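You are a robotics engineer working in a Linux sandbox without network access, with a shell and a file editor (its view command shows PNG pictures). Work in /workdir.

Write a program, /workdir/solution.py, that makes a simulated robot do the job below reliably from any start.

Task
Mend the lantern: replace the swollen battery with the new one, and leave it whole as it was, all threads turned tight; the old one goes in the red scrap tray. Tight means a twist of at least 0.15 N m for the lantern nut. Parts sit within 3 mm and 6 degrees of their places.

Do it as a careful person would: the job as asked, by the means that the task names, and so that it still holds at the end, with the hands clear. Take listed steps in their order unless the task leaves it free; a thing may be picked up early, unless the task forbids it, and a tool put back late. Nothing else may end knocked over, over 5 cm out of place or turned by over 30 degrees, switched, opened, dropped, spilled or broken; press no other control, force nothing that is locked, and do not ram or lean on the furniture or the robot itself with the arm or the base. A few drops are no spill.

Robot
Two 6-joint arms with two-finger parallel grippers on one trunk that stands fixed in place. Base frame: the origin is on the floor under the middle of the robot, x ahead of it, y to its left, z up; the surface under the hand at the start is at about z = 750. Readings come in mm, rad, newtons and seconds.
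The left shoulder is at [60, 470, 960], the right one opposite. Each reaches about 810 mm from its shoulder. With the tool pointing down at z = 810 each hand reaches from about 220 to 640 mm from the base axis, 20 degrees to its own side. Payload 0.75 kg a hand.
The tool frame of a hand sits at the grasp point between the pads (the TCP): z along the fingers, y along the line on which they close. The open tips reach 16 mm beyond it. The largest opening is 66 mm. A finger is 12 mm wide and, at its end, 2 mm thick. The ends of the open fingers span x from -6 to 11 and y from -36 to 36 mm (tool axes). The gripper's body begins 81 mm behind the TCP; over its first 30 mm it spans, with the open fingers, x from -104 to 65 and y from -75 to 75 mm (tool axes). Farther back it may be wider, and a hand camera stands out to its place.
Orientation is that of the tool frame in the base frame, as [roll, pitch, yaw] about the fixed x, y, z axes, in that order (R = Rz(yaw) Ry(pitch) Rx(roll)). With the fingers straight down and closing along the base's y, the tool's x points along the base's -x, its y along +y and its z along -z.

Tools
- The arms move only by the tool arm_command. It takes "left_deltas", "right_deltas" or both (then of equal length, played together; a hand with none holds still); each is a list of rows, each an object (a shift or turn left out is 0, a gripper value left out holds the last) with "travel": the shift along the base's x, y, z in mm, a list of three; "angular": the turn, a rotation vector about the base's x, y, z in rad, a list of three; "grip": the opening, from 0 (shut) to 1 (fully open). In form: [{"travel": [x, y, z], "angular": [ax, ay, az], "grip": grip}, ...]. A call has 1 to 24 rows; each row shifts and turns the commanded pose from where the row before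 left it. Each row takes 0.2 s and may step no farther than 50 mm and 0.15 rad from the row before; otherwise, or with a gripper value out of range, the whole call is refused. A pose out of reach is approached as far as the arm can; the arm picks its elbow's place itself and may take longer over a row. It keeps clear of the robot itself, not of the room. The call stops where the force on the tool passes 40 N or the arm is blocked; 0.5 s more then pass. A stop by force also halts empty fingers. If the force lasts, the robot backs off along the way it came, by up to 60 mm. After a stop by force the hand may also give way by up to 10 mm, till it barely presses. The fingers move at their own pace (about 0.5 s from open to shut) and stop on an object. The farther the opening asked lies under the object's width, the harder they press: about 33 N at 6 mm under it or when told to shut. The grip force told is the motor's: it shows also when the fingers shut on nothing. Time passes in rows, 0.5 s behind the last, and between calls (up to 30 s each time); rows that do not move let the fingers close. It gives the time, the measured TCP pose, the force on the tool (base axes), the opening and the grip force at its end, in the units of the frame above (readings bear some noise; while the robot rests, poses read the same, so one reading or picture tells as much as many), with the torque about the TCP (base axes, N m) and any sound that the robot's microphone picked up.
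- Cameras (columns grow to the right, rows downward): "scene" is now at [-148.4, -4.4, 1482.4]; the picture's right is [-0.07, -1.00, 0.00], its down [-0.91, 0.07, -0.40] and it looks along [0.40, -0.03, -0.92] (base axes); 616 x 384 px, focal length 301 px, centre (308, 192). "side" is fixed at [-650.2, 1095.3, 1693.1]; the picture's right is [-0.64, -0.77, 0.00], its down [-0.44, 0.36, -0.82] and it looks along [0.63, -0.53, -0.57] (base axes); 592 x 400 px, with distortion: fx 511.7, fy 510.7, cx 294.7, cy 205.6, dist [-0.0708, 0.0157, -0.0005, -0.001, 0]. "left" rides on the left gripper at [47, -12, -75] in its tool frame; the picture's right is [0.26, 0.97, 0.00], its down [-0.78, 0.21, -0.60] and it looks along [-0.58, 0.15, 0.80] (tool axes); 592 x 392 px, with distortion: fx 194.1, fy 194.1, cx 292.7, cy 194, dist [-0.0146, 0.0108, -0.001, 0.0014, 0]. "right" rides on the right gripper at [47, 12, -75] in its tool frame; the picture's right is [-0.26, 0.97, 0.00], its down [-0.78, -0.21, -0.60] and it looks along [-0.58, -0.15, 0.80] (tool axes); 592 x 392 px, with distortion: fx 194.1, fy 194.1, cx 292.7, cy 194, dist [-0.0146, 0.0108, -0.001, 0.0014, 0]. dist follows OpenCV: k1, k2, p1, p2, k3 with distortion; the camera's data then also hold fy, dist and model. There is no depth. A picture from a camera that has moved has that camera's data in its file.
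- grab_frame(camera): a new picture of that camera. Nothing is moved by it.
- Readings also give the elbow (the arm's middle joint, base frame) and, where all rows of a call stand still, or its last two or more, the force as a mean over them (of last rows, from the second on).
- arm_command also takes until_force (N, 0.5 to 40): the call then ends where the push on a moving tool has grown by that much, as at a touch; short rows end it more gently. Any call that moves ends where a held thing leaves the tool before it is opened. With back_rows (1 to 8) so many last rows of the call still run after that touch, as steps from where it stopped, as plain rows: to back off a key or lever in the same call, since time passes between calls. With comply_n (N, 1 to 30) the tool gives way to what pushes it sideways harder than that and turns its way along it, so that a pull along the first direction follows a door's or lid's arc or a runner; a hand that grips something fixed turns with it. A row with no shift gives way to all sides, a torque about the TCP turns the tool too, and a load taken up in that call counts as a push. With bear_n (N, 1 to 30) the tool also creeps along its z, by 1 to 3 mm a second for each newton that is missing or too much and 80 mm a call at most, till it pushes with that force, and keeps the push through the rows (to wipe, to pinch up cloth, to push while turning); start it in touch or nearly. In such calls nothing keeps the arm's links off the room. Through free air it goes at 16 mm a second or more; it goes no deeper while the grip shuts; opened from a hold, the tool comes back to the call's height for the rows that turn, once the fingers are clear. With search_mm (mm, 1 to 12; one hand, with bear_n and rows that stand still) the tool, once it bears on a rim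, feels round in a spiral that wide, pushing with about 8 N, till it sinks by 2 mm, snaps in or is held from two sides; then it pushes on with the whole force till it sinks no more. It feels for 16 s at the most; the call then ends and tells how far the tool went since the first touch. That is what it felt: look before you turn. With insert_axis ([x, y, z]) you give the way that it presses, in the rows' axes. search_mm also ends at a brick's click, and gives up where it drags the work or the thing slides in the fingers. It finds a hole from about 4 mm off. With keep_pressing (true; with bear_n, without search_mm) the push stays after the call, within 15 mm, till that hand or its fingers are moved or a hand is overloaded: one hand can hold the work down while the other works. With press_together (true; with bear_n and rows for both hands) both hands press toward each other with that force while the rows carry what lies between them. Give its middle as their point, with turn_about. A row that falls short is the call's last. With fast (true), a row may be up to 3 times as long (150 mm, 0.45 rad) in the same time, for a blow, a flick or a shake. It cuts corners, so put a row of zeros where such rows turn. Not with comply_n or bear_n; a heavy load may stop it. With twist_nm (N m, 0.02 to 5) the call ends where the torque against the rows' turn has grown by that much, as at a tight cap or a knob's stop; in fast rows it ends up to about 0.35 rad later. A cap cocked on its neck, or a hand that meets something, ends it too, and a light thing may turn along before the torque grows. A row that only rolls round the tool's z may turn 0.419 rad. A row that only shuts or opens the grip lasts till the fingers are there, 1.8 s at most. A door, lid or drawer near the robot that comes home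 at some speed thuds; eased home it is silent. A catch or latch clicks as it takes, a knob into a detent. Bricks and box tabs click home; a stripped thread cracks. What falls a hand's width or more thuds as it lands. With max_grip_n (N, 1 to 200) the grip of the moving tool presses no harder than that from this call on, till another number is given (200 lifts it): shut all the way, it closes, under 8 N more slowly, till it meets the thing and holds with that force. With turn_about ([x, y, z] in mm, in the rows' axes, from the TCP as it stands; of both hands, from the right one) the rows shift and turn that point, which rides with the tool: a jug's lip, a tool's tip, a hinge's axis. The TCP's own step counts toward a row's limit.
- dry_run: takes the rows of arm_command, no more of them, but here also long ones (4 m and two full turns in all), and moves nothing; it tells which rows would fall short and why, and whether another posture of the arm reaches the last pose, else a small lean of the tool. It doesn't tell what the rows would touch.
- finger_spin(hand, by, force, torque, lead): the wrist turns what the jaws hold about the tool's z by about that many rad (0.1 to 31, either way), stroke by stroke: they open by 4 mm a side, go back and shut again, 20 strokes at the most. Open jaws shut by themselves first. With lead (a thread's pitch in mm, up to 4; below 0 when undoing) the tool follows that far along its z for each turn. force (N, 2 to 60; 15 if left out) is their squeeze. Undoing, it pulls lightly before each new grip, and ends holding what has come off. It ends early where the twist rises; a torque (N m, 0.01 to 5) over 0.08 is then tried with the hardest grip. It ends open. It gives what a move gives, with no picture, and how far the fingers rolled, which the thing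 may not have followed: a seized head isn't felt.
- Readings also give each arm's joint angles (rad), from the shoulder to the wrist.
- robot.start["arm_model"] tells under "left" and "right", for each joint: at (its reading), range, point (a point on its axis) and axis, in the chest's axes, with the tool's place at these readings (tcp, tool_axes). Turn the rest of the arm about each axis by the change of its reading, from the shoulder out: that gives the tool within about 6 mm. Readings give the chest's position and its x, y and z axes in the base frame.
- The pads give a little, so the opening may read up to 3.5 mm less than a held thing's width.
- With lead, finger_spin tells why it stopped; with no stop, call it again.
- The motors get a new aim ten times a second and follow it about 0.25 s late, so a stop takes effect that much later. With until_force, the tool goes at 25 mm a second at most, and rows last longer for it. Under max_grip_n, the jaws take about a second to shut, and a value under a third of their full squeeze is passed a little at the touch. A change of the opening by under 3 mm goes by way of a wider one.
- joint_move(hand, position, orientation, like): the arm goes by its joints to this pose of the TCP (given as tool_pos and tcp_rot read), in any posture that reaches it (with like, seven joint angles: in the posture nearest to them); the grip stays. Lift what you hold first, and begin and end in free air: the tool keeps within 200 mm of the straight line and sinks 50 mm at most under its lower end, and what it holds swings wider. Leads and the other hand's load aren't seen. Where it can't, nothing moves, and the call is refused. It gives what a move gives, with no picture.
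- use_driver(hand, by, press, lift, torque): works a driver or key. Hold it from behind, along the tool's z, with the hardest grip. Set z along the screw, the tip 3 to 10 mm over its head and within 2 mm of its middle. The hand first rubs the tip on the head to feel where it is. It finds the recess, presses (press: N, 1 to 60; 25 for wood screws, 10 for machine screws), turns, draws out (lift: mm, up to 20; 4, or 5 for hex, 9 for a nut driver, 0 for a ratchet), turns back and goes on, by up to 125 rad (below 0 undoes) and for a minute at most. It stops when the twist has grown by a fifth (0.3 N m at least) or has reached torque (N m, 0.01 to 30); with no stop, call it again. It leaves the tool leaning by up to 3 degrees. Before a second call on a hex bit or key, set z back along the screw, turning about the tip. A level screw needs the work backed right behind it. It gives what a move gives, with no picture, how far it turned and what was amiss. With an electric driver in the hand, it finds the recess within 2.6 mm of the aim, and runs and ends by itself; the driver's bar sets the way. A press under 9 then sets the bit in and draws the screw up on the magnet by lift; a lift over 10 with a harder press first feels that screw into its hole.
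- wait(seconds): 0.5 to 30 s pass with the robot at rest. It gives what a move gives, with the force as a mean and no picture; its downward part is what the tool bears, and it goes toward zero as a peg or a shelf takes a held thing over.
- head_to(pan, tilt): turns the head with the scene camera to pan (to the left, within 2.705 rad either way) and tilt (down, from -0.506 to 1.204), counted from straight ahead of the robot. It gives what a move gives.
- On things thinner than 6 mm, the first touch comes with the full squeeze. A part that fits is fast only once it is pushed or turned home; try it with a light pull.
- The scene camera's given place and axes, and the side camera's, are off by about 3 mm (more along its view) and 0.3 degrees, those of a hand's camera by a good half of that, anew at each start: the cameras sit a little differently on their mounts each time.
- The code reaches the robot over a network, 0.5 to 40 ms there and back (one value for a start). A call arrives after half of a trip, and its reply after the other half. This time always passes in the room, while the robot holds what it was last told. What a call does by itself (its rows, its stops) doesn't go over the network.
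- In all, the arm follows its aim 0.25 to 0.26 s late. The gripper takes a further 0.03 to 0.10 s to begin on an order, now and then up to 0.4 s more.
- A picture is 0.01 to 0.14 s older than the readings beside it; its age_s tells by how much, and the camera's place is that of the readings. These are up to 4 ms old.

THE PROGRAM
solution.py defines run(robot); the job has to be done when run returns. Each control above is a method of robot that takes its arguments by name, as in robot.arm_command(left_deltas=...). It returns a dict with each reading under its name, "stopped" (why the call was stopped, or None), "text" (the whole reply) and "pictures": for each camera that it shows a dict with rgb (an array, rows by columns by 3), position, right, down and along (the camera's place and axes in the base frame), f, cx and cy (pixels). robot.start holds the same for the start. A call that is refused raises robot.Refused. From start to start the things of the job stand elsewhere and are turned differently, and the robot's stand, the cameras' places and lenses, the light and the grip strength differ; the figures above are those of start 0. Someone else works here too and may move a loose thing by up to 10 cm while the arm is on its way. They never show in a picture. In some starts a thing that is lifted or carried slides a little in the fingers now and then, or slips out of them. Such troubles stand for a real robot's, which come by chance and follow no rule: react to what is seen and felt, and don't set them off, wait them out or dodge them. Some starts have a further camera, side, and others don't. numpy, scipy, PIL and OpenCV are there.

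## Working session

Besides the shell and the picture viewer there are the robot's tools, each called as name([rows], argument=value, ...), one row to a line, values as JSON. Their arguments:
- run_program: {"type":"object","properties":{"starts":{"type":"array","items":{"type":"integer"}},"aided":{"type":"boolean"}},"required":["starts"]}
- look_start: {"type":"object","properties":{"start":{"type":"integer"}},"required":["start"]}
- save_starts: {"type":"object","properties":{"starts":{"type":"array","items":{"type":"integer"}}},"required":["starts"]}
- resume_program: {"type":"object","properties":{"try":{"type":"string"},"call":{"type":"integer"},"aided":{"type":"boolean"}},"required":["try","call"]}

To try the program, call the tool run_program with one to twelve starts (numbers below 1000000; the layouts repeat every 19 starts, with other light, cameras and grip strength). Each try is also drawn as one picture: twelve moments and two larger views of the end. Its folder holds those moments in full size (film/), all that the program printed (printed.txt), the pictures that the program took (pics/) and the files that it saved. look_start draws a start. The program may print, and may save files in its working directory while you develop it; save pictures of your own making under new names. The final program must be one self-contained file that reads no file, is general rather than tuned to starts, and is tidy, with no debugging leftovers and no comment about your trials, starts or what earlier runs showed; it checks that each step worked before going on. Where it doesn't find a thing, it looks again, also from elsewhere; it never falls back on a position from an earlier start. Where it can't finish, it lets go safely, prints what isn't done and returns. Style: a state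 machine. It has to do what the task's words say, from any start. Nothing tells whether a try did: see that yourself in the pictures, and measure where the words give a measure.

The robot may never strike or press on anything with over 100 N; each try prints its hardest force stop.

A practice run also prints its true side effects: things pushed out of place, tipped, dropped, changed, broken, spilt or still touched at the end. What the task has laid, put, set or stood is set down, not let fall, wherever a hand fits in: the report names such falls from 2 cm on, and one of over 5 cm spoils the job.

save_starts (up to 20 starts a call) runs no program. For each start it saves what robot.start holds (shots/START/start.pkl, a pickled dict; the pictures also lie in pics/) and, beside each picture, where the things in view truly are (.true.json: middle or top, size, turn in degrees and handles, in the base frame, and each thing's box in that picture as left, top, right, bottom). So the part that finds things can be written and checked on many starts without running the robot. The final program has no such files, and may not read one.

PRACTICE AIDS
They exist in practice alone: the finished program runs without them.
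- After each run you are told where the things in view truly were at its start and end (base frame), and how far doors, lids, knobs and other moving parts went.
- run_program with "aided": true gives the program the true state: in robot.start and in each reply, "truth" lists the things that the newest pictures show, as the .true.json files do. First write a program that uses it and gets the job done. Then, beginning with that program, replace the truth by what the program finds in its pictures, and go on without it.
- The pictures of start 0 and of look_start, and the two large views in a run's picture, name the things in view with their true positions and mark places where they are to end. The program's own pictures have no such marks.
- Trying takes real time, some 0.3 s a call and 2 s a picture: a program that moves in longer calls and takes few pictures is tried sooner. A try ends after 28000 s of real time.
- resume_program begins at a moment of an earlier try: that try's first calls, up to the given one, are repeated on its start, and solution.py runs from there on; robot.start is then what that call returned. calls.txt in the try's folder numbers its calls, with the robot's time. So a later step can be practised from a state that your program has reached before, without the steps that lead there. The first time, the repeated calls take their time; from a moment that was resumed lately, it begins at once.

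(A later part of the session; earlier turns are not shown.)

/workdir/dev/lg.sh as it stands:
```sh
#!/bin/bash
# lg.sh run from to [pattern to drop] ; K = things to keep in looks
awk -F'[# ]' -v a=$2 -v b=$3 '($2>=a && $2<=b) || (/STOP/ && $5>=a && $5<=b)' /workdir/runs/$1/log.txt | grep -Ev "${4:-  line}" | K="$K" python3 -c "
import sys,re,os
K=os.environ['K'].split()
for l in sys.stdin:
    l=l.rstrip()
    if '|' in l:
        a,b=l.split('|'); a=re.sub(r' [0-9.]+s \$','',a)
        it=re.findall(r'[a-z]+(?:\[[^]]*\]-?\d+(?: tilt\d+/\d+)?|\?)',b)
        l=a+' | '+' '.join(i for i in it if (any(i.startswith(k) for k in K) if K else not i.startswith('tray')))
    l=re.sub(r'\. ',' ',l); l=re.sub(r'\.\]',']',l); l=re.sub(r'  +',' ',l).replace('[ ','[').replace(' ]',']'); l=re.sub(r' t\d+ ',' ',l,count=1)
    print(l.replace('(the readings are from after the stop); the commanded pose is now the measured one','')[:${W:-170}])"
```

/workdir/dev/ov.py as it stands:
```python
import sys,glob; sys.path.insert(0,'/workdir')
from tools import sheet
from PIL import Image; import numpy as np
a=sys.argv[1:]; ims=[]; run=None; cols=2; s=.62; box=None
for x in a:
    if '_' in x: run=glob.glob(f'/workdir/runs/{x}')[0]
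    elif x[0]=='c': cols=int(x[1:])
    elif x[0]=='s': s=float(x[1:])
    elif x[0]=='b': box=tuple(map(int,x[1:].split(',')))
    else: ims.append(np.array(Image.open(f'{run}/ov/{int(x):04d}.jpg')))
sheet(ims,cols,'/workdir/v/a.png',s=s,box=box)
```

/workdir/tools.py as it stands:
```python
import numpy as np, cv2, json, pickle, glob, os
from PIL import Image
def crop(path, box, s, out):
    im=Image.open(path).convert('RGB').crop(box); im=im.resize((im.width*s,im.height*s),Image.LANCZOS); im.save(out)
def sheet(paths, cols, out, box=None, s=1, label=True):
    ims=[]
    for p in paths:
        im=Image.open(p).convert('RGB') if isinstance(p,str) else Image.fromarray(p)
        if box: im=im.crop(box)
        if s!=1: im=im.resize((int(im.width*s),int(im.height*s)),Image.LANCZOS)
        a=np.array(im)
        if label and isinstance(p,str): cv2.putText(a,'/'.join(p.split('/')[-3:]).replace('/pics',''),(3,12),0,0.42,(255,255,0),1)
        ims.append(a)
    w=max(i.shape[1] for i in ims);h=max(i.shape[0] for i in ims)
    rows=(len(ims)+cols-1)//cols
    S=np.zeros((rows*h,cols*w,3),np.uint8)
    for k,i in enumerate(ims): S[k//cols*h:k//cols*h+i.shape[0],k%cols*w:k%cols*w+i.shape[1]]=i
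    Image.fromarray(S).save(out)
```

```bash
cd /workdir/dev; K="new" ./lg.sh 017_start17 284 312 "XXX" | grep -v "line l \[36"; echo; K="swo old" ./lg.sh 017_start22 256 300 "XXX" | head -30; echo;  K="swo old" ./lg.sh 016_start14 232 262 "XXX" | head -24; f(){ awk -F'[# ]' -v a=$2 -v b=$3 '$2>=a && $2<=b' ../runs/$1/raw.txt | sed -E 's/  +/ /g; s/\[ /[/g; s/\. / /g; s/ j\[[^]]*\]//' | cut -c1-190; echo; }; f 017_start17 297 303; f 017_start22 263 268; f 016_start14 236 242; f 017_start13 161 165
```

```text
#286 look l [359.6 41.4 1102.6] y-15.0 t11.4 g43.1 | new[4.9 -1.4 0]-1
#287 line l [372.9 21.6 863] err [2.3 -0.3 -2.5] [4 2 -8] F [0.6, -0.9, 3.4]
#288 look l [375.3 20.5 860.8] y-15.3 t11.3 g43.1 | new[4.9 -1.4 0]-1
#289 line l [372.9 21.6 863] err [1.1 -1.2 -2.9] [2 2 1] F [6.1, -8.4, -2.9]
#290 line l [372.9 21.6 863] err [1.1 -0.6 -1.5] [2 2 1] F [8.3, -12.8, -1.9]
#291 line l [372.9 21.6 845] err [-0.1 0.9 -2.9] [1 -1 -1] F [1.0, -2.3, 4.6]
#292 line l [372.9 21.6 839.5] err [1 -2.1 -0.2] [-2 -0 4] F [-6.6, 9.6, 1.6]
#293 line l [372.9 21.6 834] err [-0.5 -0.1 0.3] [1 1 4] F [4.3, -7.1, -0.3]
#294 line l [372.9 21.6 828.5] err [-0.8 0.1 -0.8] [-1 2 1] F [0.6, -2.3, 3.7]
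#295 line l [372.9 21.6 823] err [-0.1 0.3 -2.1] [3 1 -0] F [-4.7, 8.4, 2.5]
#295 lower 22.0..0.0 -> -2.1
#296 look l [372.9 22.3 820.7] y-15.0 t11.3 g43.1 | new[4.9 -1.3 0]-1
#297 line l [372.9 21.7 823] err [0.6 -0.5 -0.3] [-1 -1 -2] F [3.3, -5.5, -4.5]
#298 grip 0 -> 33.2
#299 line l [373.5 21.3 843.4] err [1.1 -1.8 0.9] [-2 -0 5] F [1.2, -0.5, -7.8]
#300 look l [374.8 19.7 844.4] y-14.7 t11.6 g33.2 | new[5.1 -0.9 0.5]-0
#300 plan new battery ('left', 'lean -0.20', '[350.7 270.9 761] y-111.3 t0.0') 0.0s
 #301 arm_command STOP/SOUND stopped in row 9 (left hand): the held thing left the tool; the commanded pose is now the measured one None
#301 SETBACK fit_new_battery Setback('the left arm was stopped: stopped in row 9 (left hand): the held thing left the tool; the commanded pose is now the measured one')
#301 RECOVER
#303 grip 43 -> 43.4
#304 line l [376.4 16.8 968.4] err [-0.2 -0.9 1.2] [-4 2 -1] F [5.9, -7.7, -0.8]
#305 line l [376.2 15.9 1100] err [-11.7 18.9 15] [-26 -18 7] F [4.0, -6.4, 0.0]
#306 line l [300 430 1100] err [-2.4 1 16.3] [-18 -44 10] F [6.4, -2.0, 4.0]
#309 look head | 
#311 look head | 

#256 look l [497.2 198.7 946.4] y-87.1 t11.3 g42.9 | swo[7 1.5 0.1]-0
#257 line l [497 197.4 868.1] err [1.1 0 -1.2] [-0 -1 -7] F [3.6, -0.5, 3.6]
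#258 look l [498.1 197.6 866.9] y-87.5 t11.2 g42.9 | swo[7 1.4 0.2]0
#259 line l [497 197.3 850.2] err [0.7 -0.2 0.6] [-3 3 -3] F [2.3, -2.7, 4.1]
#260 line l [497 197.3 844.7] err [-0.2 1 -0.8] [3 -2 -0] F [2.0, -0.6, 5.2]
#261 line l [497 197.3 839.2] err [1.6 -0.5 1.5] [-5 -9 -1] F [-4.4, 2.5, 1.7]
#262 line l [497 197.3 833.7] err [0.2 0.7 -0.2] [1 -2 -0] F [1.4, -0.5, 3.6]
#263 line l [497 197.3 828.2] err [-0.2 -0.1 -0.7] [3 2 -2] F [-7.0, 4.0, 2.7]
#263 lower 22.0..0.0 -> -0.7
#264 look l [497.3 197.3 827.7] y-87.0 t11.1 g42.9 | swo[7 1.4 0.3]0
#265 grip 0 -> 33.2
 #266 arm_command STOP/SOUND stopped in row 8 (left hand): the held thing left the tool; the commanded pose is now the measured one None
#266 SETBACK scrap_old_battery Setback('the left arm was stopped: stopped in row 8 (left hand): the held thing left the tool; the commanded pose is now the measured one')
#266 RECOVER
#268 grip 43 -> 42.9
#269 line l [501.2 195.1 956] err [3.4 -0.4 6.3] [-3 -13 -4] F [-1.5, 0.2, -6.5]
#270 line l [504.6 194.7 1100] err [3.3 -0.6 3.8] [-4 -15 5] F [-19.1, 10.7, -11.4]
#271 line l [300 430 1100] err [-0.3 -1 9.9] [7 -32 -1] F [8.5, -2.6, 4.4]
#274 look head | 
#275 line l [457.6 183.4 1102.6] err [-0.2 -1 0.4] [-5 -5 -6] F [-16.5, 12.4, -11.7]
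#276 line l [473 172.3 946] err [1.1 -0.3 -0.9] [-2 -1 -3] F [2.9, -2.3, 4.8]
#277 look l [473.9 172.2 944.4] y-0.1 t0.2 g65.9 | swo[8.4 3 -5]-0
#277 STATE scrap_old_battery
#277 plan swollen battery None 0.0s
#277 plan swollen battery ('left', 'lean -0.20', '[380.3 -2.4 756] y0.5 t0.0') 0.3s
#278 line l [496.5 198.5 946] err [3.3 0.6 2] [-8 -3 4] F [-13.8, 5.7, -2.7]
#279 look l [499.4 198.9 948] y-86.6 t11.9 g42.9 | swo[6.6 1.7 0]0
#280 line l [496.6 197.6 868] err [-0 0.1 1.2] [-2 -2 0] F [2.5, -1.5, 4.2]
#281 look l [496.8 197.7 869.7] y-86.8 t11.5 g42.9 | swo[6.6 1.7 -0.1]0
#282 line l [496.6 197.6 849.9] err [0.8 0.7 -0.3] [2 0 1] F [2.7, -1.8, 4.6]

#232 line r [388.6 -25.4 828.5] err [-0.5 0.3 -2.9] [-1 3 2] F [-3.8, -7.3, 2.7]
#233 line r [388.6 -25.4 823] err [-0.7 -0.9 -3.6] [-4 -0 2] F [1.8, 4.2, 4.4]
#233 lower 22.0..0.0 -> -3.6
#234 look r [388.4 -25.9 819.9] y-2.6 t11.5 g42.9 | swo[7.6 -4.4 -0]0
#235 line r [388.6 -25.4 823] err [-0.1 0.5 2.2] [1 2 1] F [3.7, 7.6, -3.1]
#236 line r [388.6 -25.4 823] err [-0.2 -0.6 -3.1] [-2 -0 2] F [2.2, 3.9, 4.0]
#237 line r [388.6 -25.4 823] err [0.1 1 2.3] [0 2 -2] F [4.7, 7.8, -3.8]
#238 line r [388.6 -25.4 823] err [0.1 -0.8 -1] [-4 -2 -1] F [5.3, 8.9, -0.5]
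#239 grip 0 -> 33.3
#240 line r [388.7 -26.6 842] err [0.5 0.1 0.3] [0 -1 3] F [3.4, 4.1, -4.5]
#240 SETBACK scrap_old_battery Setback('the swollen battery has left the fingers')
#240 RECOVER
 #241 arm_command STOP/SOUND stopped in row 1 (right hand): the held thing left the tool; the commanded pose is now the measured one None
#242 grip 43 -> 42.9
#243 line r [389.1 -26.3 956] err [2.2 3.8 13.3] [24 -17 1] F [-1.8, -2.4, -7.2]
#244 line r [391.3 -22.4 1100] err [-18 -26 16.9] [30 -23 2] F [9.5, 15.1, 7.0]
#245 line r [300 -430 1100] err [-0.7 2.5 19.5] [22 -40 -7] F [8.3, 3.3, 5.3]
#248 look head | swo[7.2 -4.7 0]-0
#248 STATE scrap_old_battery
#248 plan swollen battery ('right', 'lean -0.20', '[457 -256.2 754] y29.2 t0.0') 0.0s
#249 line r [366.5 -56.9 1101.7] err [-0.2 0.5 -4.4] [2 5 4] F [-10.7, -18.5, -12.6]
#250 look r [365.8 -57.7 1097.9] y-3.0 t11.3 g42.9 | swo[7.7 -4.4 0]0
#251 line r [385.7 -27.4 863] err [-0.8 -0.3 -4.1] [-5 3 -4] F [2.1, 4.4, 4.5]
#252 look r [384.6 -26.9 858.1] y-2.7 t11.3 g42.9 | swo[7.8 -4.2 0]1
#297 l n2 d[1.9 -4.6 24.2] a[-38 -19 3.] -> [372.7, 33.4, 821.0] g43.1 F[3.3, -5.5, -4.5] T-0.05 
#298 l n1 d[0 0 0.] a[0 0 0.] -> [372.7, 33.5, 821.6] g33.2 F[1.4, -2.1, -0.2] T-0.04 
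#299 l n5 d[1.5 -1.2 23.7] a[-5 -7 -6.] -> [373.7, 31.5, 842.4] g33.2 F[1.2, -0.5, -7.8] T-0.03 
#301 l n10 d[-3.5 3.2 124.7] a[34 28 -6.] -> [374.2, 28.8, 963.9] g0.0 F[5.0, -6.4, 4.1] T-0.04 
#302 l n1 d[0.3 -1.4 17.6] a[-31 -19 2.] -> [375.0, 27.4, 965.9] g0.0 F[4.7, -8.1, -0.7] T0.02 
#303 l n1 d[0 0 0.] a[0 0 0.] -> [375.0, 27.6, 965.9] g43.4 F[4.2, -5.9, 1.9] T0.03 

#263 l n4 d[1.5 -4.1 -2.6] a[-8 -7 -2.] -> [490.5, 198.0, 827.6] g42.9 F[-7.0, 4.0, 2.7] T-0.06 
#265 l n1 d[0 0 0.] a[0 0 0.] -> [491.1, 197.0, 827.4] g33.2 F[4.6, -1.0, 7.3] T-0.06 
#266 l n10 d[4.3 0.2 79.3] a[-16 -41 2.] -> [492.8, 196.5, 873.2] g0.0 F[3.2, -1.4, 3.8] T-0.09 
#267 l n1 d[4.7 -1.9 14.7] a[-16 -29 0.] -> [493.9, 196.1, 874.0] g0.0 F[-6.9, 3.3, -3.3] T0.01 
#268 l n1 d[0 0 0.] a[0 0 0.] -> [494.4, 195.9, 874.4] g42.9 F[0.2, -0.2, -1.4] T-0.05 

#236 r n2 d[-3.8 -9 -33.1] a[-52 25 -1.] -> [379.4, -16.0, 819.8] g42.9 F[2.2, 3.9, 4.0] T-0.08 
#237 r n2 d[4.1 8.7 32.5] a[52 -25 -2.] -> [379.7, -14.4, 825.1] g42.9 F[4.7, 7.8, -3.8] T-0.04 
#238 r n2 d[-2.6 -5.8 -18.6] a[-32 13 4.] -> [379.7, -16.2, 821.9] g42.9 F[5.3, 8.9, -0.5] T-0.1 
#239 r n1 d[0 0 0.] a[0 0 0.] -> [379.7, -16.6, 821.9] g33.3 F[-1.0, -2.7, 0.5] T0.08 
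#240 r n5 d[2.7 3.3 37.3] a[26 -17 0.] -> [380.4, -16.5, 842.2] g0.0 F[3.4, 4.1, -4.5] T0.0 
#241 r n1 d[-1.6 -3.1 -15.4] a[-23 14 1.] -> [380.7, -16.3, 842.5] g0.0 F[4.2, 7.8, 1.7] T-0.1 
#242 r n1 d[0 0 0.] a[0 0 0.] -> [380.3, -16.2, 842.3] g42.9 F[-2.2, -2.2, -0.8] T-0.02 

#161 l n2 d[-2.1 2.4 4.5] a[2 -2 6.] -> [313.5, 80.7, 879.5] g38.0 F[2.3, -0.3, 0.2] T0.01 
#162 l n1 d[0 0 0.] a[0 0 0.] -> [313.3, 81.0, 879.3] g21.1 F[3.2, -4.9, 1.8] T-0.02 
#163 l n16 d[-2.3 -1.8 117.7] a[-25 -11 -11.] -> [310.3, 80.4, 982.6] g0.0 F[0.2, -1.0, -7.1] T-0.05 
#164 l n1 d[-0.9 0.3 -12.1] a[17 9 1.] -> [310.7, 80.0, 982.9] g0.0 F[1.4, -3.4, 2.1] T0.03 
#165 l n1 d[0 0 0.] a[0 0 0.] -> [310.1, 80.0, 982.8] g38.0 F[-0.9, 1.3, -1.2] T-0.01 
```

```bash
cd /workdir/dev; python ov.py 017_start20 245 263 284 455 c2 s.62; cp ../v/a.png ../v/b.png; K="swo" ./lg.sh 017_start20 238 286 "line|grip"; K="nut base" ./lg.sh 017_start20 448 456 "XXX"; python ov.py 017_start15 156 256 c2 s.62; cp ../v/a.png ../v/c.png;  python ov.py 017_start16 276 425 c2 s.62; K="globe" ./lg.sh 017_start16 415 433 "XXX"
```

```text
#244 lower 22.0..0.0 -> -2.1
#245 look r [255.2 -41.7 820.6] y3.5 t11.2 g43.0 | 
#245 SETBACK scrap_old_battery Setback('the swollen battery is not where it was')
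#245 RECOVER
#253 look head | swo[3 -2.8 -0]-0
#253 STATE scrap_old_battery
#253 plan swollen battery ('right', 'lean -0.20', '[369.9 -309.2 754] y26.1 t0.0') 0.0s
#255 look r [256.8 -40.3 1097.4] y3.8 t11.3 g43.0 | 
#257 look r [257.3 -42.9 862.5] y3.7 t11.3 g43.0 | swo[3 -2.9 -0]-0
#262 lower 22.0..0.0 -> -0.4
#263 look r [256.2 -41 822.6] y3.6 t11.4 g43.0 | 
#263 SETBACK scrap_old_battery Setback('the swollen battery is not where it was')
#263 RECOVER
#271 look head | swo[3 -2.9 -0]-0
#271 STATE scrap_old_battery
#271 plan swollen battery ('right', 'lean -0.20', '[369.9 -309.1 754] y26.2 t0.0') 0.0s
#273 look r [257.3 -41.8 1097.9] y3.5 t11.3 g43.0 | 
#275 look r [257.9 -42.9 861.6] y3.7 t11.7 g43.0 | swo[3 -2.9 -0]-0
#280 lower 22.0..0.0 -> -2.1
#281 DOUBT scrap tray
#281 look r [256.1 -42.4 821.1] y3.7 t11.2 g43.0 | swo[2.9 -2.9 -0]-0
#284 look r [256.5 -40.4 838.6] y3.9 t11.2 g33.1 | 
#284 SETBACK scrap_old_battery Setback('the swollen battery is not well in hand')
#284 RECOVER
#448 line l [400.8 3.7 791] err [0 1.2 -1.9] [3 -1 -1] F [2.9, -5.2, 3.0]
#449 line l [400.8 3.7 785.5] err [0.5 -0.3 0.8] [-3 -1 1] F [-10.0, 14.1, 2.0]
#450 line l [400.8 3.7 780] err [0.2 0.2 0.6] [-0 -1 0] F [-4.3, 5.5, 2.0]
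#451 line l [400.8 3.7 774.5] err [0.1 0.8 -0.2] [3 2 0] F [-6.1, 9.2, 2.9]
#451 lower 22.0..0.0 -> -0.2
#452 look l [400.6 4.5 774.5] y-41.9 t0.2 g37.9 | nut[3.8 -3.3 0]0
#453 grip 0 -> 26.9
#454 line l [400.4 4.3 794.4] err [0.5 -1.3 1.7] [-7 -5 -2] F [5.0, -7.3, -4.9]
#455 DOUBT lantern base
#455 look l [401.3 2.9 796.3] y-42.1 t0.3 g26.9 | 
#455 SETBACK start_nut Setback('the lantern nut is not well in hand')
#455 RECOVER
#456 line l [401.3 2.9 1100] err [-51.8 69.6 3.6] [-8 -3 -3] F [6.0, -7.7, 0.6]
#415 line l [314.5 58.4 886.9] err [-0.1 0.2 1.2] [-0 0 0] F [1.1, -1.3, 4.1]
#416 line l [314.5 58.4 881.1] err [0.2 0.1 2] [-0 -1 1] F [1.3, -2.0, 4.5]
#417 line l [314.5 58.4 875.3] err [0.7 -0.5 3.7] [-1 -2 4] F [-1.8, 1.9, 8.5]
#418 line l [314.5 58.4 869.5] err [2.3 -1.9 9.7] [-11 -13 -1] F [-0.6, -0.3, 16.3]
#418 lower 106.0..-10.0 -> -0.3
#419 look l [318 57 879.8] y-27.8 t24.1 g21.3 | 
#419 seated lantern deck [3.2 -0.5 0.5] 0.8
#421 grip 38 -> 38.1
#422 line l [317.6 56.5 920.2] err [1 -1.1 1.5] [-5 2 0] F [0.2, 0.0, -7.6]
#423 look l [318 54.4 921.6] y-27.8 t23.9 g38.1 | globe[10.8 -3.1 -0]0
#423 STATE fit_globe
#423 plan lantern globe ('left', 'lean 0.00', '[315.1 57.8 830] y62.2 t0.0') 0.0s
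#424 line l [318 54.4 946] err [-0.1 -1.8 1.6] [-6 2 -5] F [-0.3, -0.8, -6.2]
#425 line l [383.2 2.6 946] err [0.2 -2.4 1.9] [-7 -3 -4] F [-11.3, 19.0, -5.5]
#426 look l [383.9 -0.6 947.9] y-44.1 t0.4 g66.1 | globe[11 -3 -0]0
#427 line l [388 -4 861] err [-0.5 0.1 0.3] [-0 -4 -4] F [2.5, -2.9, 3.2]
#428 look l [387.8 -3.7 861.5] y-44.1 t0.2 g66.1 | globe[11.1 -3 -0]0
#429 line l [388.1 -4 843] err [0.2 -0.8 -0.6] [2 -2 -3] F [2.7, -2.4, 4.3]
#430 line l [388.1 -4 837.5] err [0.1 -0.7 0] [0 -3 -3] F [1.7, -3.9, 0.3]
#431 line l [388.1 -4 832] err [-0.2 -0.7 0.2] [2 0 -4] F [1.9, -4.1, 3.7]
#432 line l [388.1 -4 826.5] err [0.4 -1.2 5] [-0 -4 -2] F [-6.6, 9.8, -0.8]
#432 lower 22.0..0.0 -> 10.5
#432 SETBACK fit_globe Setback('the fingers were held up over the lantern globe')
#432 RECOVERTraceback (most recent call last):
  File "/workdir/dev/ov.py", line 10, in <module>
    else: ims.append(np.array(Image.open(f'{run}/ov/{int(x):04d}.jpg')))
                              ~~~~~~~~~~^^^^^^^^^^^^^^^^^^^^^^^^^^^^^^
    fp = builtins.open(filename, "rb")
FileNotFoundError: [Errno 2] No such file or directory: '/workdir/runs/017_start16/ov/0425.jpg'
```

View /workdir/v/b.png

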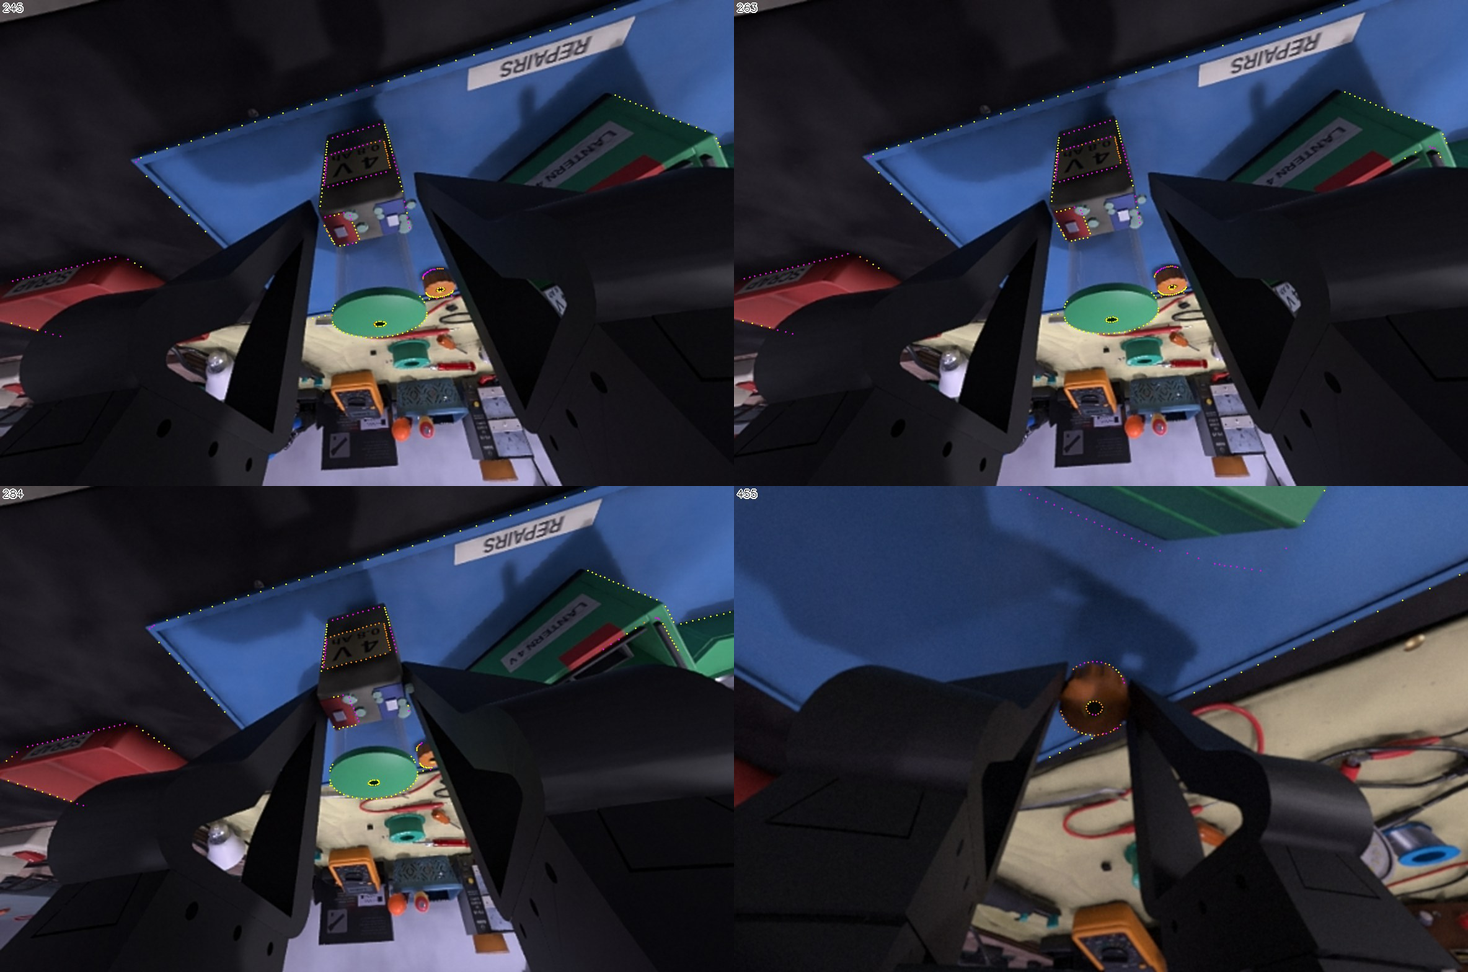

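View /workdir/v/c.png

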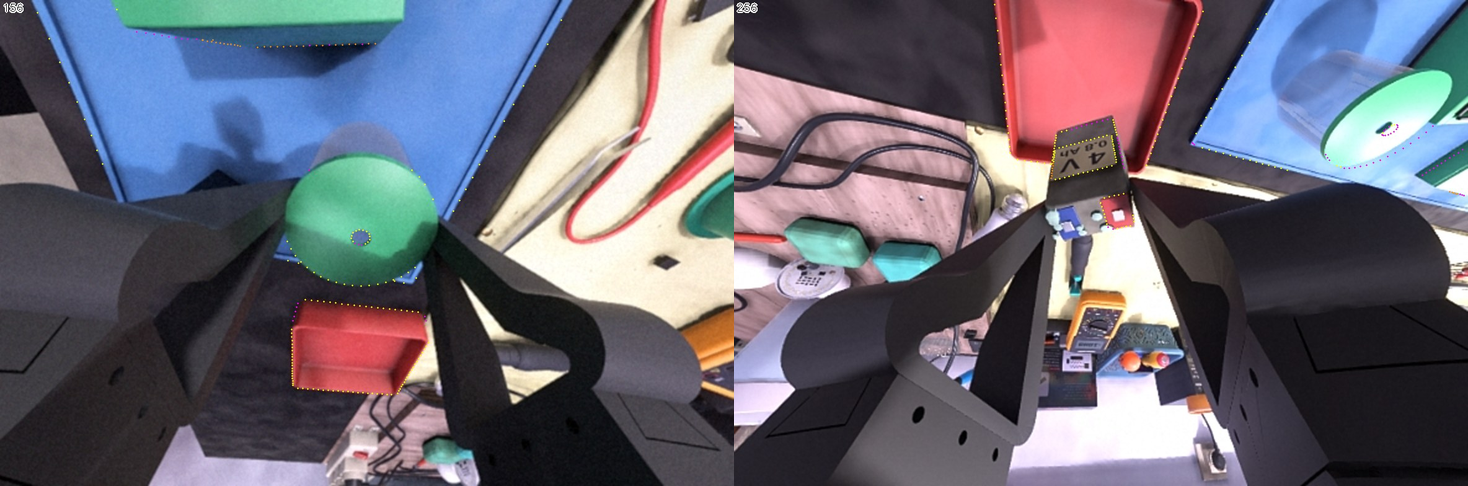

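```bash
cd /workdir; wc -l src/*; cat src/a_geom.py src/b_picture.py src/c_shapes.py
```

```text
  178 src/a_geom.py
   94 src/b_picture.py
   94 src/c_shapes.py
  311 src/d_world.py
  228 src/e_arm.py
  169 src/f_plan.py
  304 src/g_hands.py
  339 src/h_job.py
 1717 total
"""Mend the lantern: swap its swollen battery for the new one and close it again.

The arms' readings are only roughly true, so one Kalman filter keeps the arms' errors, the cameras'
mounts and the poses of all things, and every picture corrects it by the edges of known shapes.
A state machine takes the lantern apart, changes the battery and puts it together again.
Lengths are in mm, angles in rad, poses are 4 x 4 matrices in the robot's base frame.
"""
from collections import Counter, namedtuple
from contextlib import suppress
from functools import partial

import cv2
import numpy as np
from scipy.ndimage import gaussian_filter1d
from scipy.spatial import ConvexHull, cKDTree
from scipy.spatial.transform import Rotation

# ---------------------------------------------------------------------------------------- geometry

X, Y, Z = np.eye(3)
DOWN = np.diag([-1.0, 1.0, -1.0])


def unit(v):
    return v / np.maximum(np.linalg.norm(v, axis=-1, keepdims=True), 1e-12)


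def wrap(angle):
    return (angle + np.pi) % (2 * np.pi) - np.pi


def turn(vector):
    return cv2.Rodrigues(np.asarray(vector, float))[0]


def turn_of(matrix):
    return Rotation.from_matrix(matrix[:3, :3]).as_rotvec()


def pose(position=(0, 0, 0), axes=np.eye(3)):
    T = np.eye(4)
    T[:3, :3], T[:3, 3] = axes, position
    return T


def upright(position, yaw=0.0):
    return pose(position, turn(Z * yaw))


def inverse(T):
    return pose(-T[:3, :3].T @ T[:3, 3], T[:3, :3].T)


def apply(T, points):
    return np.asarray(points, float) @ T[:3, :3].T + T[:3, 3]


def shifted(T, by):
    return pose(T[:3, 3] + by, T[:3, :3])


def raised(T, by):
    return shifted(T, Z * by)


def yaw_of(T):
    return np.arctan2(T[1, 0] - T[0, 1], T[0, 0] + T[1, 1])


def apart(A, B):
    """Level distance between two poses."""
    return np.linalg.norm(A[:2, 3] - B[:2, 3])


def nearest_rotation(matrix):
    u, _, v = np.linalg.svd(matrix)
    return u @ v


class Block:
    """A box, or the upright cylinder that fills it."""

    def __init__(self, low, high, is_round=False):
        self.low, self.high, self.is_round = np.array(low, float), np.array(high, float), is_round
        self.middle, self.half = (self.low + self.high) / 2, (self.high - self.low) / 2

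    def distance(self, points):
        d = np.abs(points - self.middle)
        if self.is_round:
            d = np.column_stack([np.hypot(d[:, 0], d[:, 1]) - self.half[0], d[:, 2] - self.half[2]])
        else:
            d = d - self.half
        return np.linalg.norm(np.maximum(d, 0), axis=1) + np.minimum(d.max(1), 0)

    def entry(self, eye, points):
        """Where each sight line enters the block (0 at the eye, 1 at the point), or infinity."""
        ray = points - eye
        ray = np.where(np.abs(ray) < 1e-9, 1e-9, ray)
        a, b = (self.low - eye) / ray, (self.high - eye) / ray
        near, far = np.minimum(a, b), np.maximum(a, b)
        if self.is_round:
            off, square = eye[:2] - self.middle[:2], (ray[:, :2] ** 2).sum(1)
            mid = -ray[:, :2] @ off / square
            room = mid ** 2 - (off @ off - self.half[0] ** 2) / square
            half = np.sign(room) * np.sqrt(np.abs(room))
            near[:, :2], far[:, :2] = (mid - half)[:, None], (mid + half)[:, None]
        near, far = near.max(1), far.min(1)
        return np.where((near < far) & (far > 0), near, np.inf)

    def skin(self, step=9.0):
        """Points spread over the block's surface."""
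        counts = np.ceil(2 * self.half / step).astype(int) + 1
        grid = np.stack(np.meshgrid(*[np.linspace(-1, 1, n) for n in counts]), -1).reshape(-1, 3)
        grid = grid[np.abs(grid).max(1) > 0.999]
        if self.is_round:
            grid[:, :2] = unit(grid[:, :2]) * np.abs(grid[:, :2]).max(1, keepdims=True)
        return self.middle + grid * self.half


def room(solids, T, points):
    """The least distance between these solids at pose T and the points."""
    local = apply(inverse(T), points)
    local = local[np.abs(local[:, :2]).max(1) < 135]
    return min(solid.distance(local).min(initial=100) for solid in solids)


def box(half_x, half_y, bottom, top):
    return Block((-half_x, -half_y, bottom), (half_x, half_y, top))


def drum(radius, bottom, top):
    return Block((-radius, -radius, bottom), (radius, radius, top), is_round=True)


# Edges are rows of five vectors: a point, the edge's direction, the way out of the shape, and the
# normals of the two faces that meet there. An edge shows where just one of them faces the eye.

def line(a, b, out, face, other_face=(0, 0, 0), step=3.0):
    a, b = np.array(a, float), np.array(b, float)
    count = max(3, round(np.linalg.norm(b - a) / step))
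    share = (np.arange(count)[:, None] + 1) / (count + 1)
    rest = np.array([unit(b - a), out, face, other_face], float)
    return np.concatenate([(a + (b - a) * share)[:, None], np.tile(rest, (count, 1, 1))], 1)


def box_outline(block, step=3.0):
    lines = []
    for k in range(3):
        along, u, v = np.roll(np.eye(3), -k, 0)
        for m, n in ((u, v), (u, -v), (-u, v), (-u, -v)):
            corner = block.middle + (m + n) * block.half
            lines.append(line(corner - along * block.half, corner + along * block.half, m + n, m, n, step))
    return np.concatenate(lines)


def ring(radius, height, face=Z, wall=False, count=36):
    angle = np.arange(count) * 2 * np.pi / count
    out = np.column_stack([np.cos(angle), np.sin(angle), 0 * angle])
    face = np.tile(face, (count, 1))
    return np.stack([out * radius + Z * height, np.cross(Z, out), out + face * wall, face, out * wall], 1)


def drum_outline(radius, bottom, top, count=36):
    return np.concatenate([ring(radius, top, Z, True, count), ring(radius, bottom, -Z, True, count)])


def patch(middle, u, v):
    """The border of a flat rectangular mark with half sides u and v; it faces along u x v."""
    middle, u, v = np.array([middle, u, v], float)
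    face = unit(np.cross(u, v))
    return np.concatenate([line(middle + a - b, middle + a + b, unit(a), face, step=2.0)
                           for a, b in ((u, v), (-u, v), (v, u), (-v, u))])


def moved(T, edges):
    edges = edges @ T[:3, :3].T
    edges[:, 0] += T[:3, 3]
    return edges


# ---------------------------------------------------------------------------------------- pictures

# A channel's least value on the colour that it tells, and its least fall at an edge: outright and as a share.
Channel = namedtuple('Channel', 'level step share', defaults=(0, 0.45))
CHANNELS = dict(green=Channel(5, 11), warm=Channel(22, 25), azure=Channel(35, 25), blue=Channel(25, 18),
                light=Channel(50, 22, 0.2), dark=Channel(180))


class Picture:
    """One camera picture, split into the colour channels that the shapes are told by."""

    def __init__(self, data):
        r, g, b = np.moveaxis(np.asarray(data['rgb'], np.float32)[..., :3], -1, 0)
        self.channels = dict(green=g - (r + b) / 2, warm=r - 0.6 * g - 0.4 * b, azure=b - r, blue=b - g,
                             light=(r + g + b) / 3, dark=255 - (r + g + b) / 3)
        self.height, self.width = r.shape
        self.given = pose(data['position'],
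                          nearest_rotation(np.column_stack([data['right'], data['down'], data['along']])))
        self.focal = np.array([data['f'], data.get('fy', data['f'])])
        self.centre = np.array([data['cx'], data['cy']]) - 0.5
        self.distortion = np.array(data.get('dist', np.zeros(5)), float)
        self.open = np.zeros(r.shape, np.uint8)
        self.open[3:-3, 3:-3] = 1

    def project(self, points):
        """Pixels of points that are given in the camera's own frame."""
        flat = np.clip(points[..., :2] / np.maximum(points[..., 2:], 1.0), -3, 3)
        x, y = flat[..., 0], flat[..., 1]
        k1, k2, p1, p2, k3 = self.distortion
        rr = x * x + y * y
        gain = 1 + rr * (k1 + rr * (k2 + rr * k3))
        bent = np.stack([x * gain + 2 * p1 * x * y + p2 * (rr + 2 * x * x),
                         y * gain + 2 * p2 * x * y + p1 * (rr + 2 * y * y)], -1)
        return bent * self.focal + self.centre

    def read(self, image, pixels):
        column = np.clip(np.rint(pixels[..., 0]), 0, self.width - 1).astype(int)
        row = np.clip(np.rint(pixels[..., 1]), 0, self.height - 1).astype(int)
        return image[row, column]

    def shows(self, pixels):
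        return self.read(self.open, pixels) > 0

    def cover(self, points):
        """Marks what lies within the hull of these camera-frame points as hidden."""
        hull = cv2.convexHull(np.rint(self.project(points)).astype(np.int32))
        cv2.fillConvexPoly(self.open, hull, 0)
        cv2.polylines(self.open, [hull], True, 0, 5)

    def trace(self, edges):
        """Pixels and outward pixel normals of camera-frame edges."""
        pixels = self.project(edges[..., 0, :])
        along = unit(self.project(edges[..., 0, :] + 0.05 * edges[..., 1, :]) - pixels)
        normals = along[..., ::-1] * [1, -1]
        out = self.project(edges[..., 0, :] + 0.05 * edges[..., 2, :]) - pixels
        return pixels, normals * np.where((out * normals).sum(-1, keepdims=True) < 0, -1, 1)

    def find_edges(self, feature, pixels, normals, reach):
        """How far along each normal the feature's colour step lies, and whether there is one."""
        offsets = np.arange(-np.ceil(reach.max()) - 3, np.ceil(reach.max()) + 3.1, 0.5)
        profile = 0
        for side in (-1, 0, 1):
            at = (pixels + side * normals[:, ::-1] * [1, -1])[:, None] + offsets[:, None] * normals[:, None]
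            profile += cv2.remap(self.channels[feature.channel], at.astype(np.float32), None,
                                 cv2.INTER_LINEAR, borderMode=cv2.BORDER_REPLICATE) / 3
        slope = -2 * feature.sign * gaussian_filter1d(profile, 1.2, axis=1, order=1)
        peak = (slope >= np.roll(slope, 1, 1)) & (slope > np.roll(slope, -1, 1))
        far = np.abs(offsets) / reach[:, None]
        merit = np.where(peak & (far <= 1), slope * np.exp(-0.5 * far ** 2), 0)
        rows, best = np.arange(len(pixels)), np.clip(merit.argmax(1), 1, len(offsets) - 2)
        a, b, c = (slope[rows, best + k] for k in (-1, 0, 1))
        found = (merit[rows, best] > 0) & (b > CHANNELS[feature.channel].step / 4)
        return offsets[best] + 0.25 * (a - c) / np.minimum(a - 2 * b + c, -1e-6), found

    def has_step(self, feature, pixels, normals, span):
        """Whether the feature's colour lies `span` pixels to one side of each edge and not to the other."""
        image, step = self.channels[feature.channel], normals * (feature.sign * span)[..., None]
        high, low = self.read(image, pixels - step), self.read(image, pixels + step)
        channel = CHANNELS[feature.channel]
        return (high > channel.level) & (high - low > np.maximum(channel.step, channel.share * high))

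    def support(self, feature, T, shifts, grain):
        """How many of a feature's edges show and should show, at its camera-frame pose T plus each shift."""
        edges = np.repeat(moved(T, feature.edges)[None], len(shifts), 0).astype(np.float32)
        edges[:, :, 0] += shifts[:, None]
        facing = np.einsum('ijk,ijlk->ijl', edges[:, :, 0], edges[:, :, 3:]) < 0
        which, _ = chosen = np.nonzero(facing[..., 0] != facing[..., 1])
        edges = edges[chosen]
        pixels, normals = self.trace(edges)
        shown = self.shows(pixels)
        hit = self.has_step(feature, pixels, normals, np.maximum(0.8 * grain * self.focal[0] / edges[:, 0, 2], 1.3))
        return np.array([np.bincount(which, counted, len(shifts)) for counted in (shown & hit, shown)])


# ------------------------------------------------------------------------------------------ shapes

# A feature's channel is higher inside its edges than outside (sign 1) or lower (sign -1). `blur` is
# how well its edges are defined, in pixels. `against` names the only background that it shows on.
Feature = namedtuple('Feature', 'edges channel sign blur against', defaults=(1, 0.4, None))

# Standard deviations of a pose: three turns, then three shifts, in the axes of what it rides on.
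SLIDING = np.array([0, 0, 0.04, 3, 3, 0])
SEATED = np.array([0.002, 0.002, 0.008, 0.3, 0.3, 0.2])
GRIPPED = np.array([0.012, 0.04, 0.03, 1.5, 0.7, 1.5])

# The TCP's height over a thing's foot, the gaps when it is held and the gap when it is let go, the
# tool's yaws against the thing (the better ones first), the lean that gives its camera the best view,
# and how much the thing may shift as it is gripped.
Grip = namedtuple('Grip', 'height widths opening yaws lean play', defaults=(0.0, GRIPPED))

# A shape's origin is the middle of its foot. `marks` are points with the channel that is high there,
# `grain` the step for searching it and `period` the turn after which it looks the same (0: round).
Shape = namedtuple('Shape', 'name solids features marks grain period grip', defaults=(None,))

TABLE, FLOOR = 750.0, 756.0    # heights of the table and of the repair board's floor
ROD_TIP, RIM, LIP = 149.0, 50.0, 54.0    # heights on the lantern's base
ALL_ROUND = np.arange(16) * np.pi / 8


def terminal(y, channel):
    return Feature(patch((0, y, 62.2), X * 8.4, Y * 5.3), channel)


def labels(x):
    return Feature(np.concatenate([patch((side * x, 0, 37.5), side * Y * 13.2, Z * 12.6) for side in (1, -1)]), 'light')


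BOARD = Shape('repair board', [], [Feature(box_outline(box(210, 105, -5.5, 3.8), 8), 'azure')],
              [((x, 0, 0), 'azure') for x in (-170, 170)], 12, np.pi)
TRAY = Shape('scrap tray', [box(60, 60, 0, 30)], [Feature(box_outline(box(60, 60, 1.5, 29.5), 6), 'warm')],
             [((0, 0, 4), 'warm')], 7, np.pi / 2)
BASE = Shape('lantern base', [box(50, 29, 0, RIM), box(46, 24.8, RIM, LIP), drum(3, RIM, ROD_TIP)],
             [Feature(box_outline(box(49.8, 29, 4.7, 50.7)), 'green', against='no green'),
              Feature(box_outline(box(46, 24.8, 50.7, LIP)), 'green', -1, 0.6, 'lantern base')],
             [((x, 0, RIM), 'green') for x in (-48, 48)], 3, np.pi)
DECK = Shape('lantern deck', [box(50, 29, 0, 24), drum(24.5, 24, 26.4), drum(11, 26, 78)],
             [Feature(box_outline(box(50, 29, 0, 24)), 'green', against='no green'),
              Feature(drum_outline(24.5, 24, 26.4), 'green', -1, 0.6),
              Feature(ring(3.7, 78, count=16), 'light', -1)],
             [((x, 0, 24), 'green') for x in (-40, 40)], 4, np.pi,
             Grip(72, [20], 38, [side * np.pi / 2 + skew for skew in (0, -0.3, 0.3) for side in (1, -1)], -0.4))
GLOBE = Shape('lantern globe', [drum(27.5, 0, 60), drum(29, 60, 65.4), drum(14, 65, 67.5)],
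              [Feature(drum_outline(29, 60.3, 65.4, 48), 'green', against='no green'),
               Feature(ring(3.5, 68, count=16), 'green', -1)],
              [((x, 0, 67), 'green') for x in (-20, 20)], 3, 0, Grip(65, [55.5], 66, ALL_ROUND))
NUT = Shape('lantern nut', [drum(13.5, 0, 16)],
            [Feature(drum_outline(13.1, 1.5, 16.4, 47), 'warm', blur=0.9),
             Feature(ring(3.1, 16, count=16), 'light', -1)],
            [((0, 8, 16), 'warm')], 2, 0, Grip(18.5, [26.5], 38, ALL_ROUND, 0.0, GRIPPED * [0.2, 0.1, 0, 1, 1, 1]))
NEW = Shape('new battery', [box(11, 17, 0, 62)],
            [Feature(box_outline(box(10.6, 16.6, 0, 61.8)), 'azure', -1, against=BOARD.name),
             terminal(-10.1, 'warm'), terminal(10.1, 'blue'), labels(11.2)],
            [((0, -10.1, 62), 'warm'), ((0, 0, 8), 'dark')], 2.5, 2 * np.pi,
            Grip(67, [33, 21], 43, (0, np.pi, np.pi / 2, -np.pi / 2), -0.2))
OLD = Shape('swollen battery', [box(9.5, 15.6, 0, 62), box(12.5, 14, 6, 56)],
            [Feature(box_outline(box(9.5, 15.6, 0, 62)), 'azure', -1, 0.9, BOARD.name),
             Feature(box_outline(box(9.5, 15.6, 0, 62)), 'warm', -1, 0.9, TRAY.name),
             terminal(-10.1, 'warm'), labels(12.9)],
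            NEW.marks, 2.5, 2 * np.pi, NEW.grip)


def finger_edges(gap):
    """The straight parts of both fingers' outlines, as the hand's camera sees them."""
    h, lines = gap / 2, []
    for side in ([1, 1, 1], [1, -1, 1]):
        for a, b, out in (((9, h + 3.6, 13.6), (14, h + 14.6, -11), X),
                          ((-2.2, h + 0.3, 12.8), (-15.4, h + 3.95, -24), -Y),
                          ((9.5, h + 0.05, 16), (0, h, 16), -Y)):
            lines.append(line(a, b, out, -Z, step=2.0) * side)
    return np.concatenate(lines)


def finger_hulls(gap):
    """Points whose hull in the hand's camera covers one finger, for each finger."""
    points = np.array([(10.5, 0, 16), (-1, 0, 16), (9, 3, 16), (14.5, 16, -14), (-15.4, 4, -24), (-28, 7, -60),
                       (19, 28, -32), (19, 45, -36), (0, 50, -75), (-28, 50, -75)]) + Y * gap / 2
    return points, points * [1, -1, 1]


def gripper_solids(gap):
    solids = [Block((-104, -75, -260), (65, 75, -81)), Block((-16, -35, -81), (30, 35, -72)),
              Block((30, -35, -81), (65, 35, -68))]
    for low, high in (((-6, 0, 0), (12, 9, 16)), ((-14, 0, -20), (16, 20, 0)), ((-36, 0, -81), (28, 42, -20))):
        low, high = np.array([low, high]) + Y * gap / 2
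        solids += [Block(low, high), Block((low[0], -high[1], low[2]), (high[0], -low[1], high[2]))]
    return solids
```

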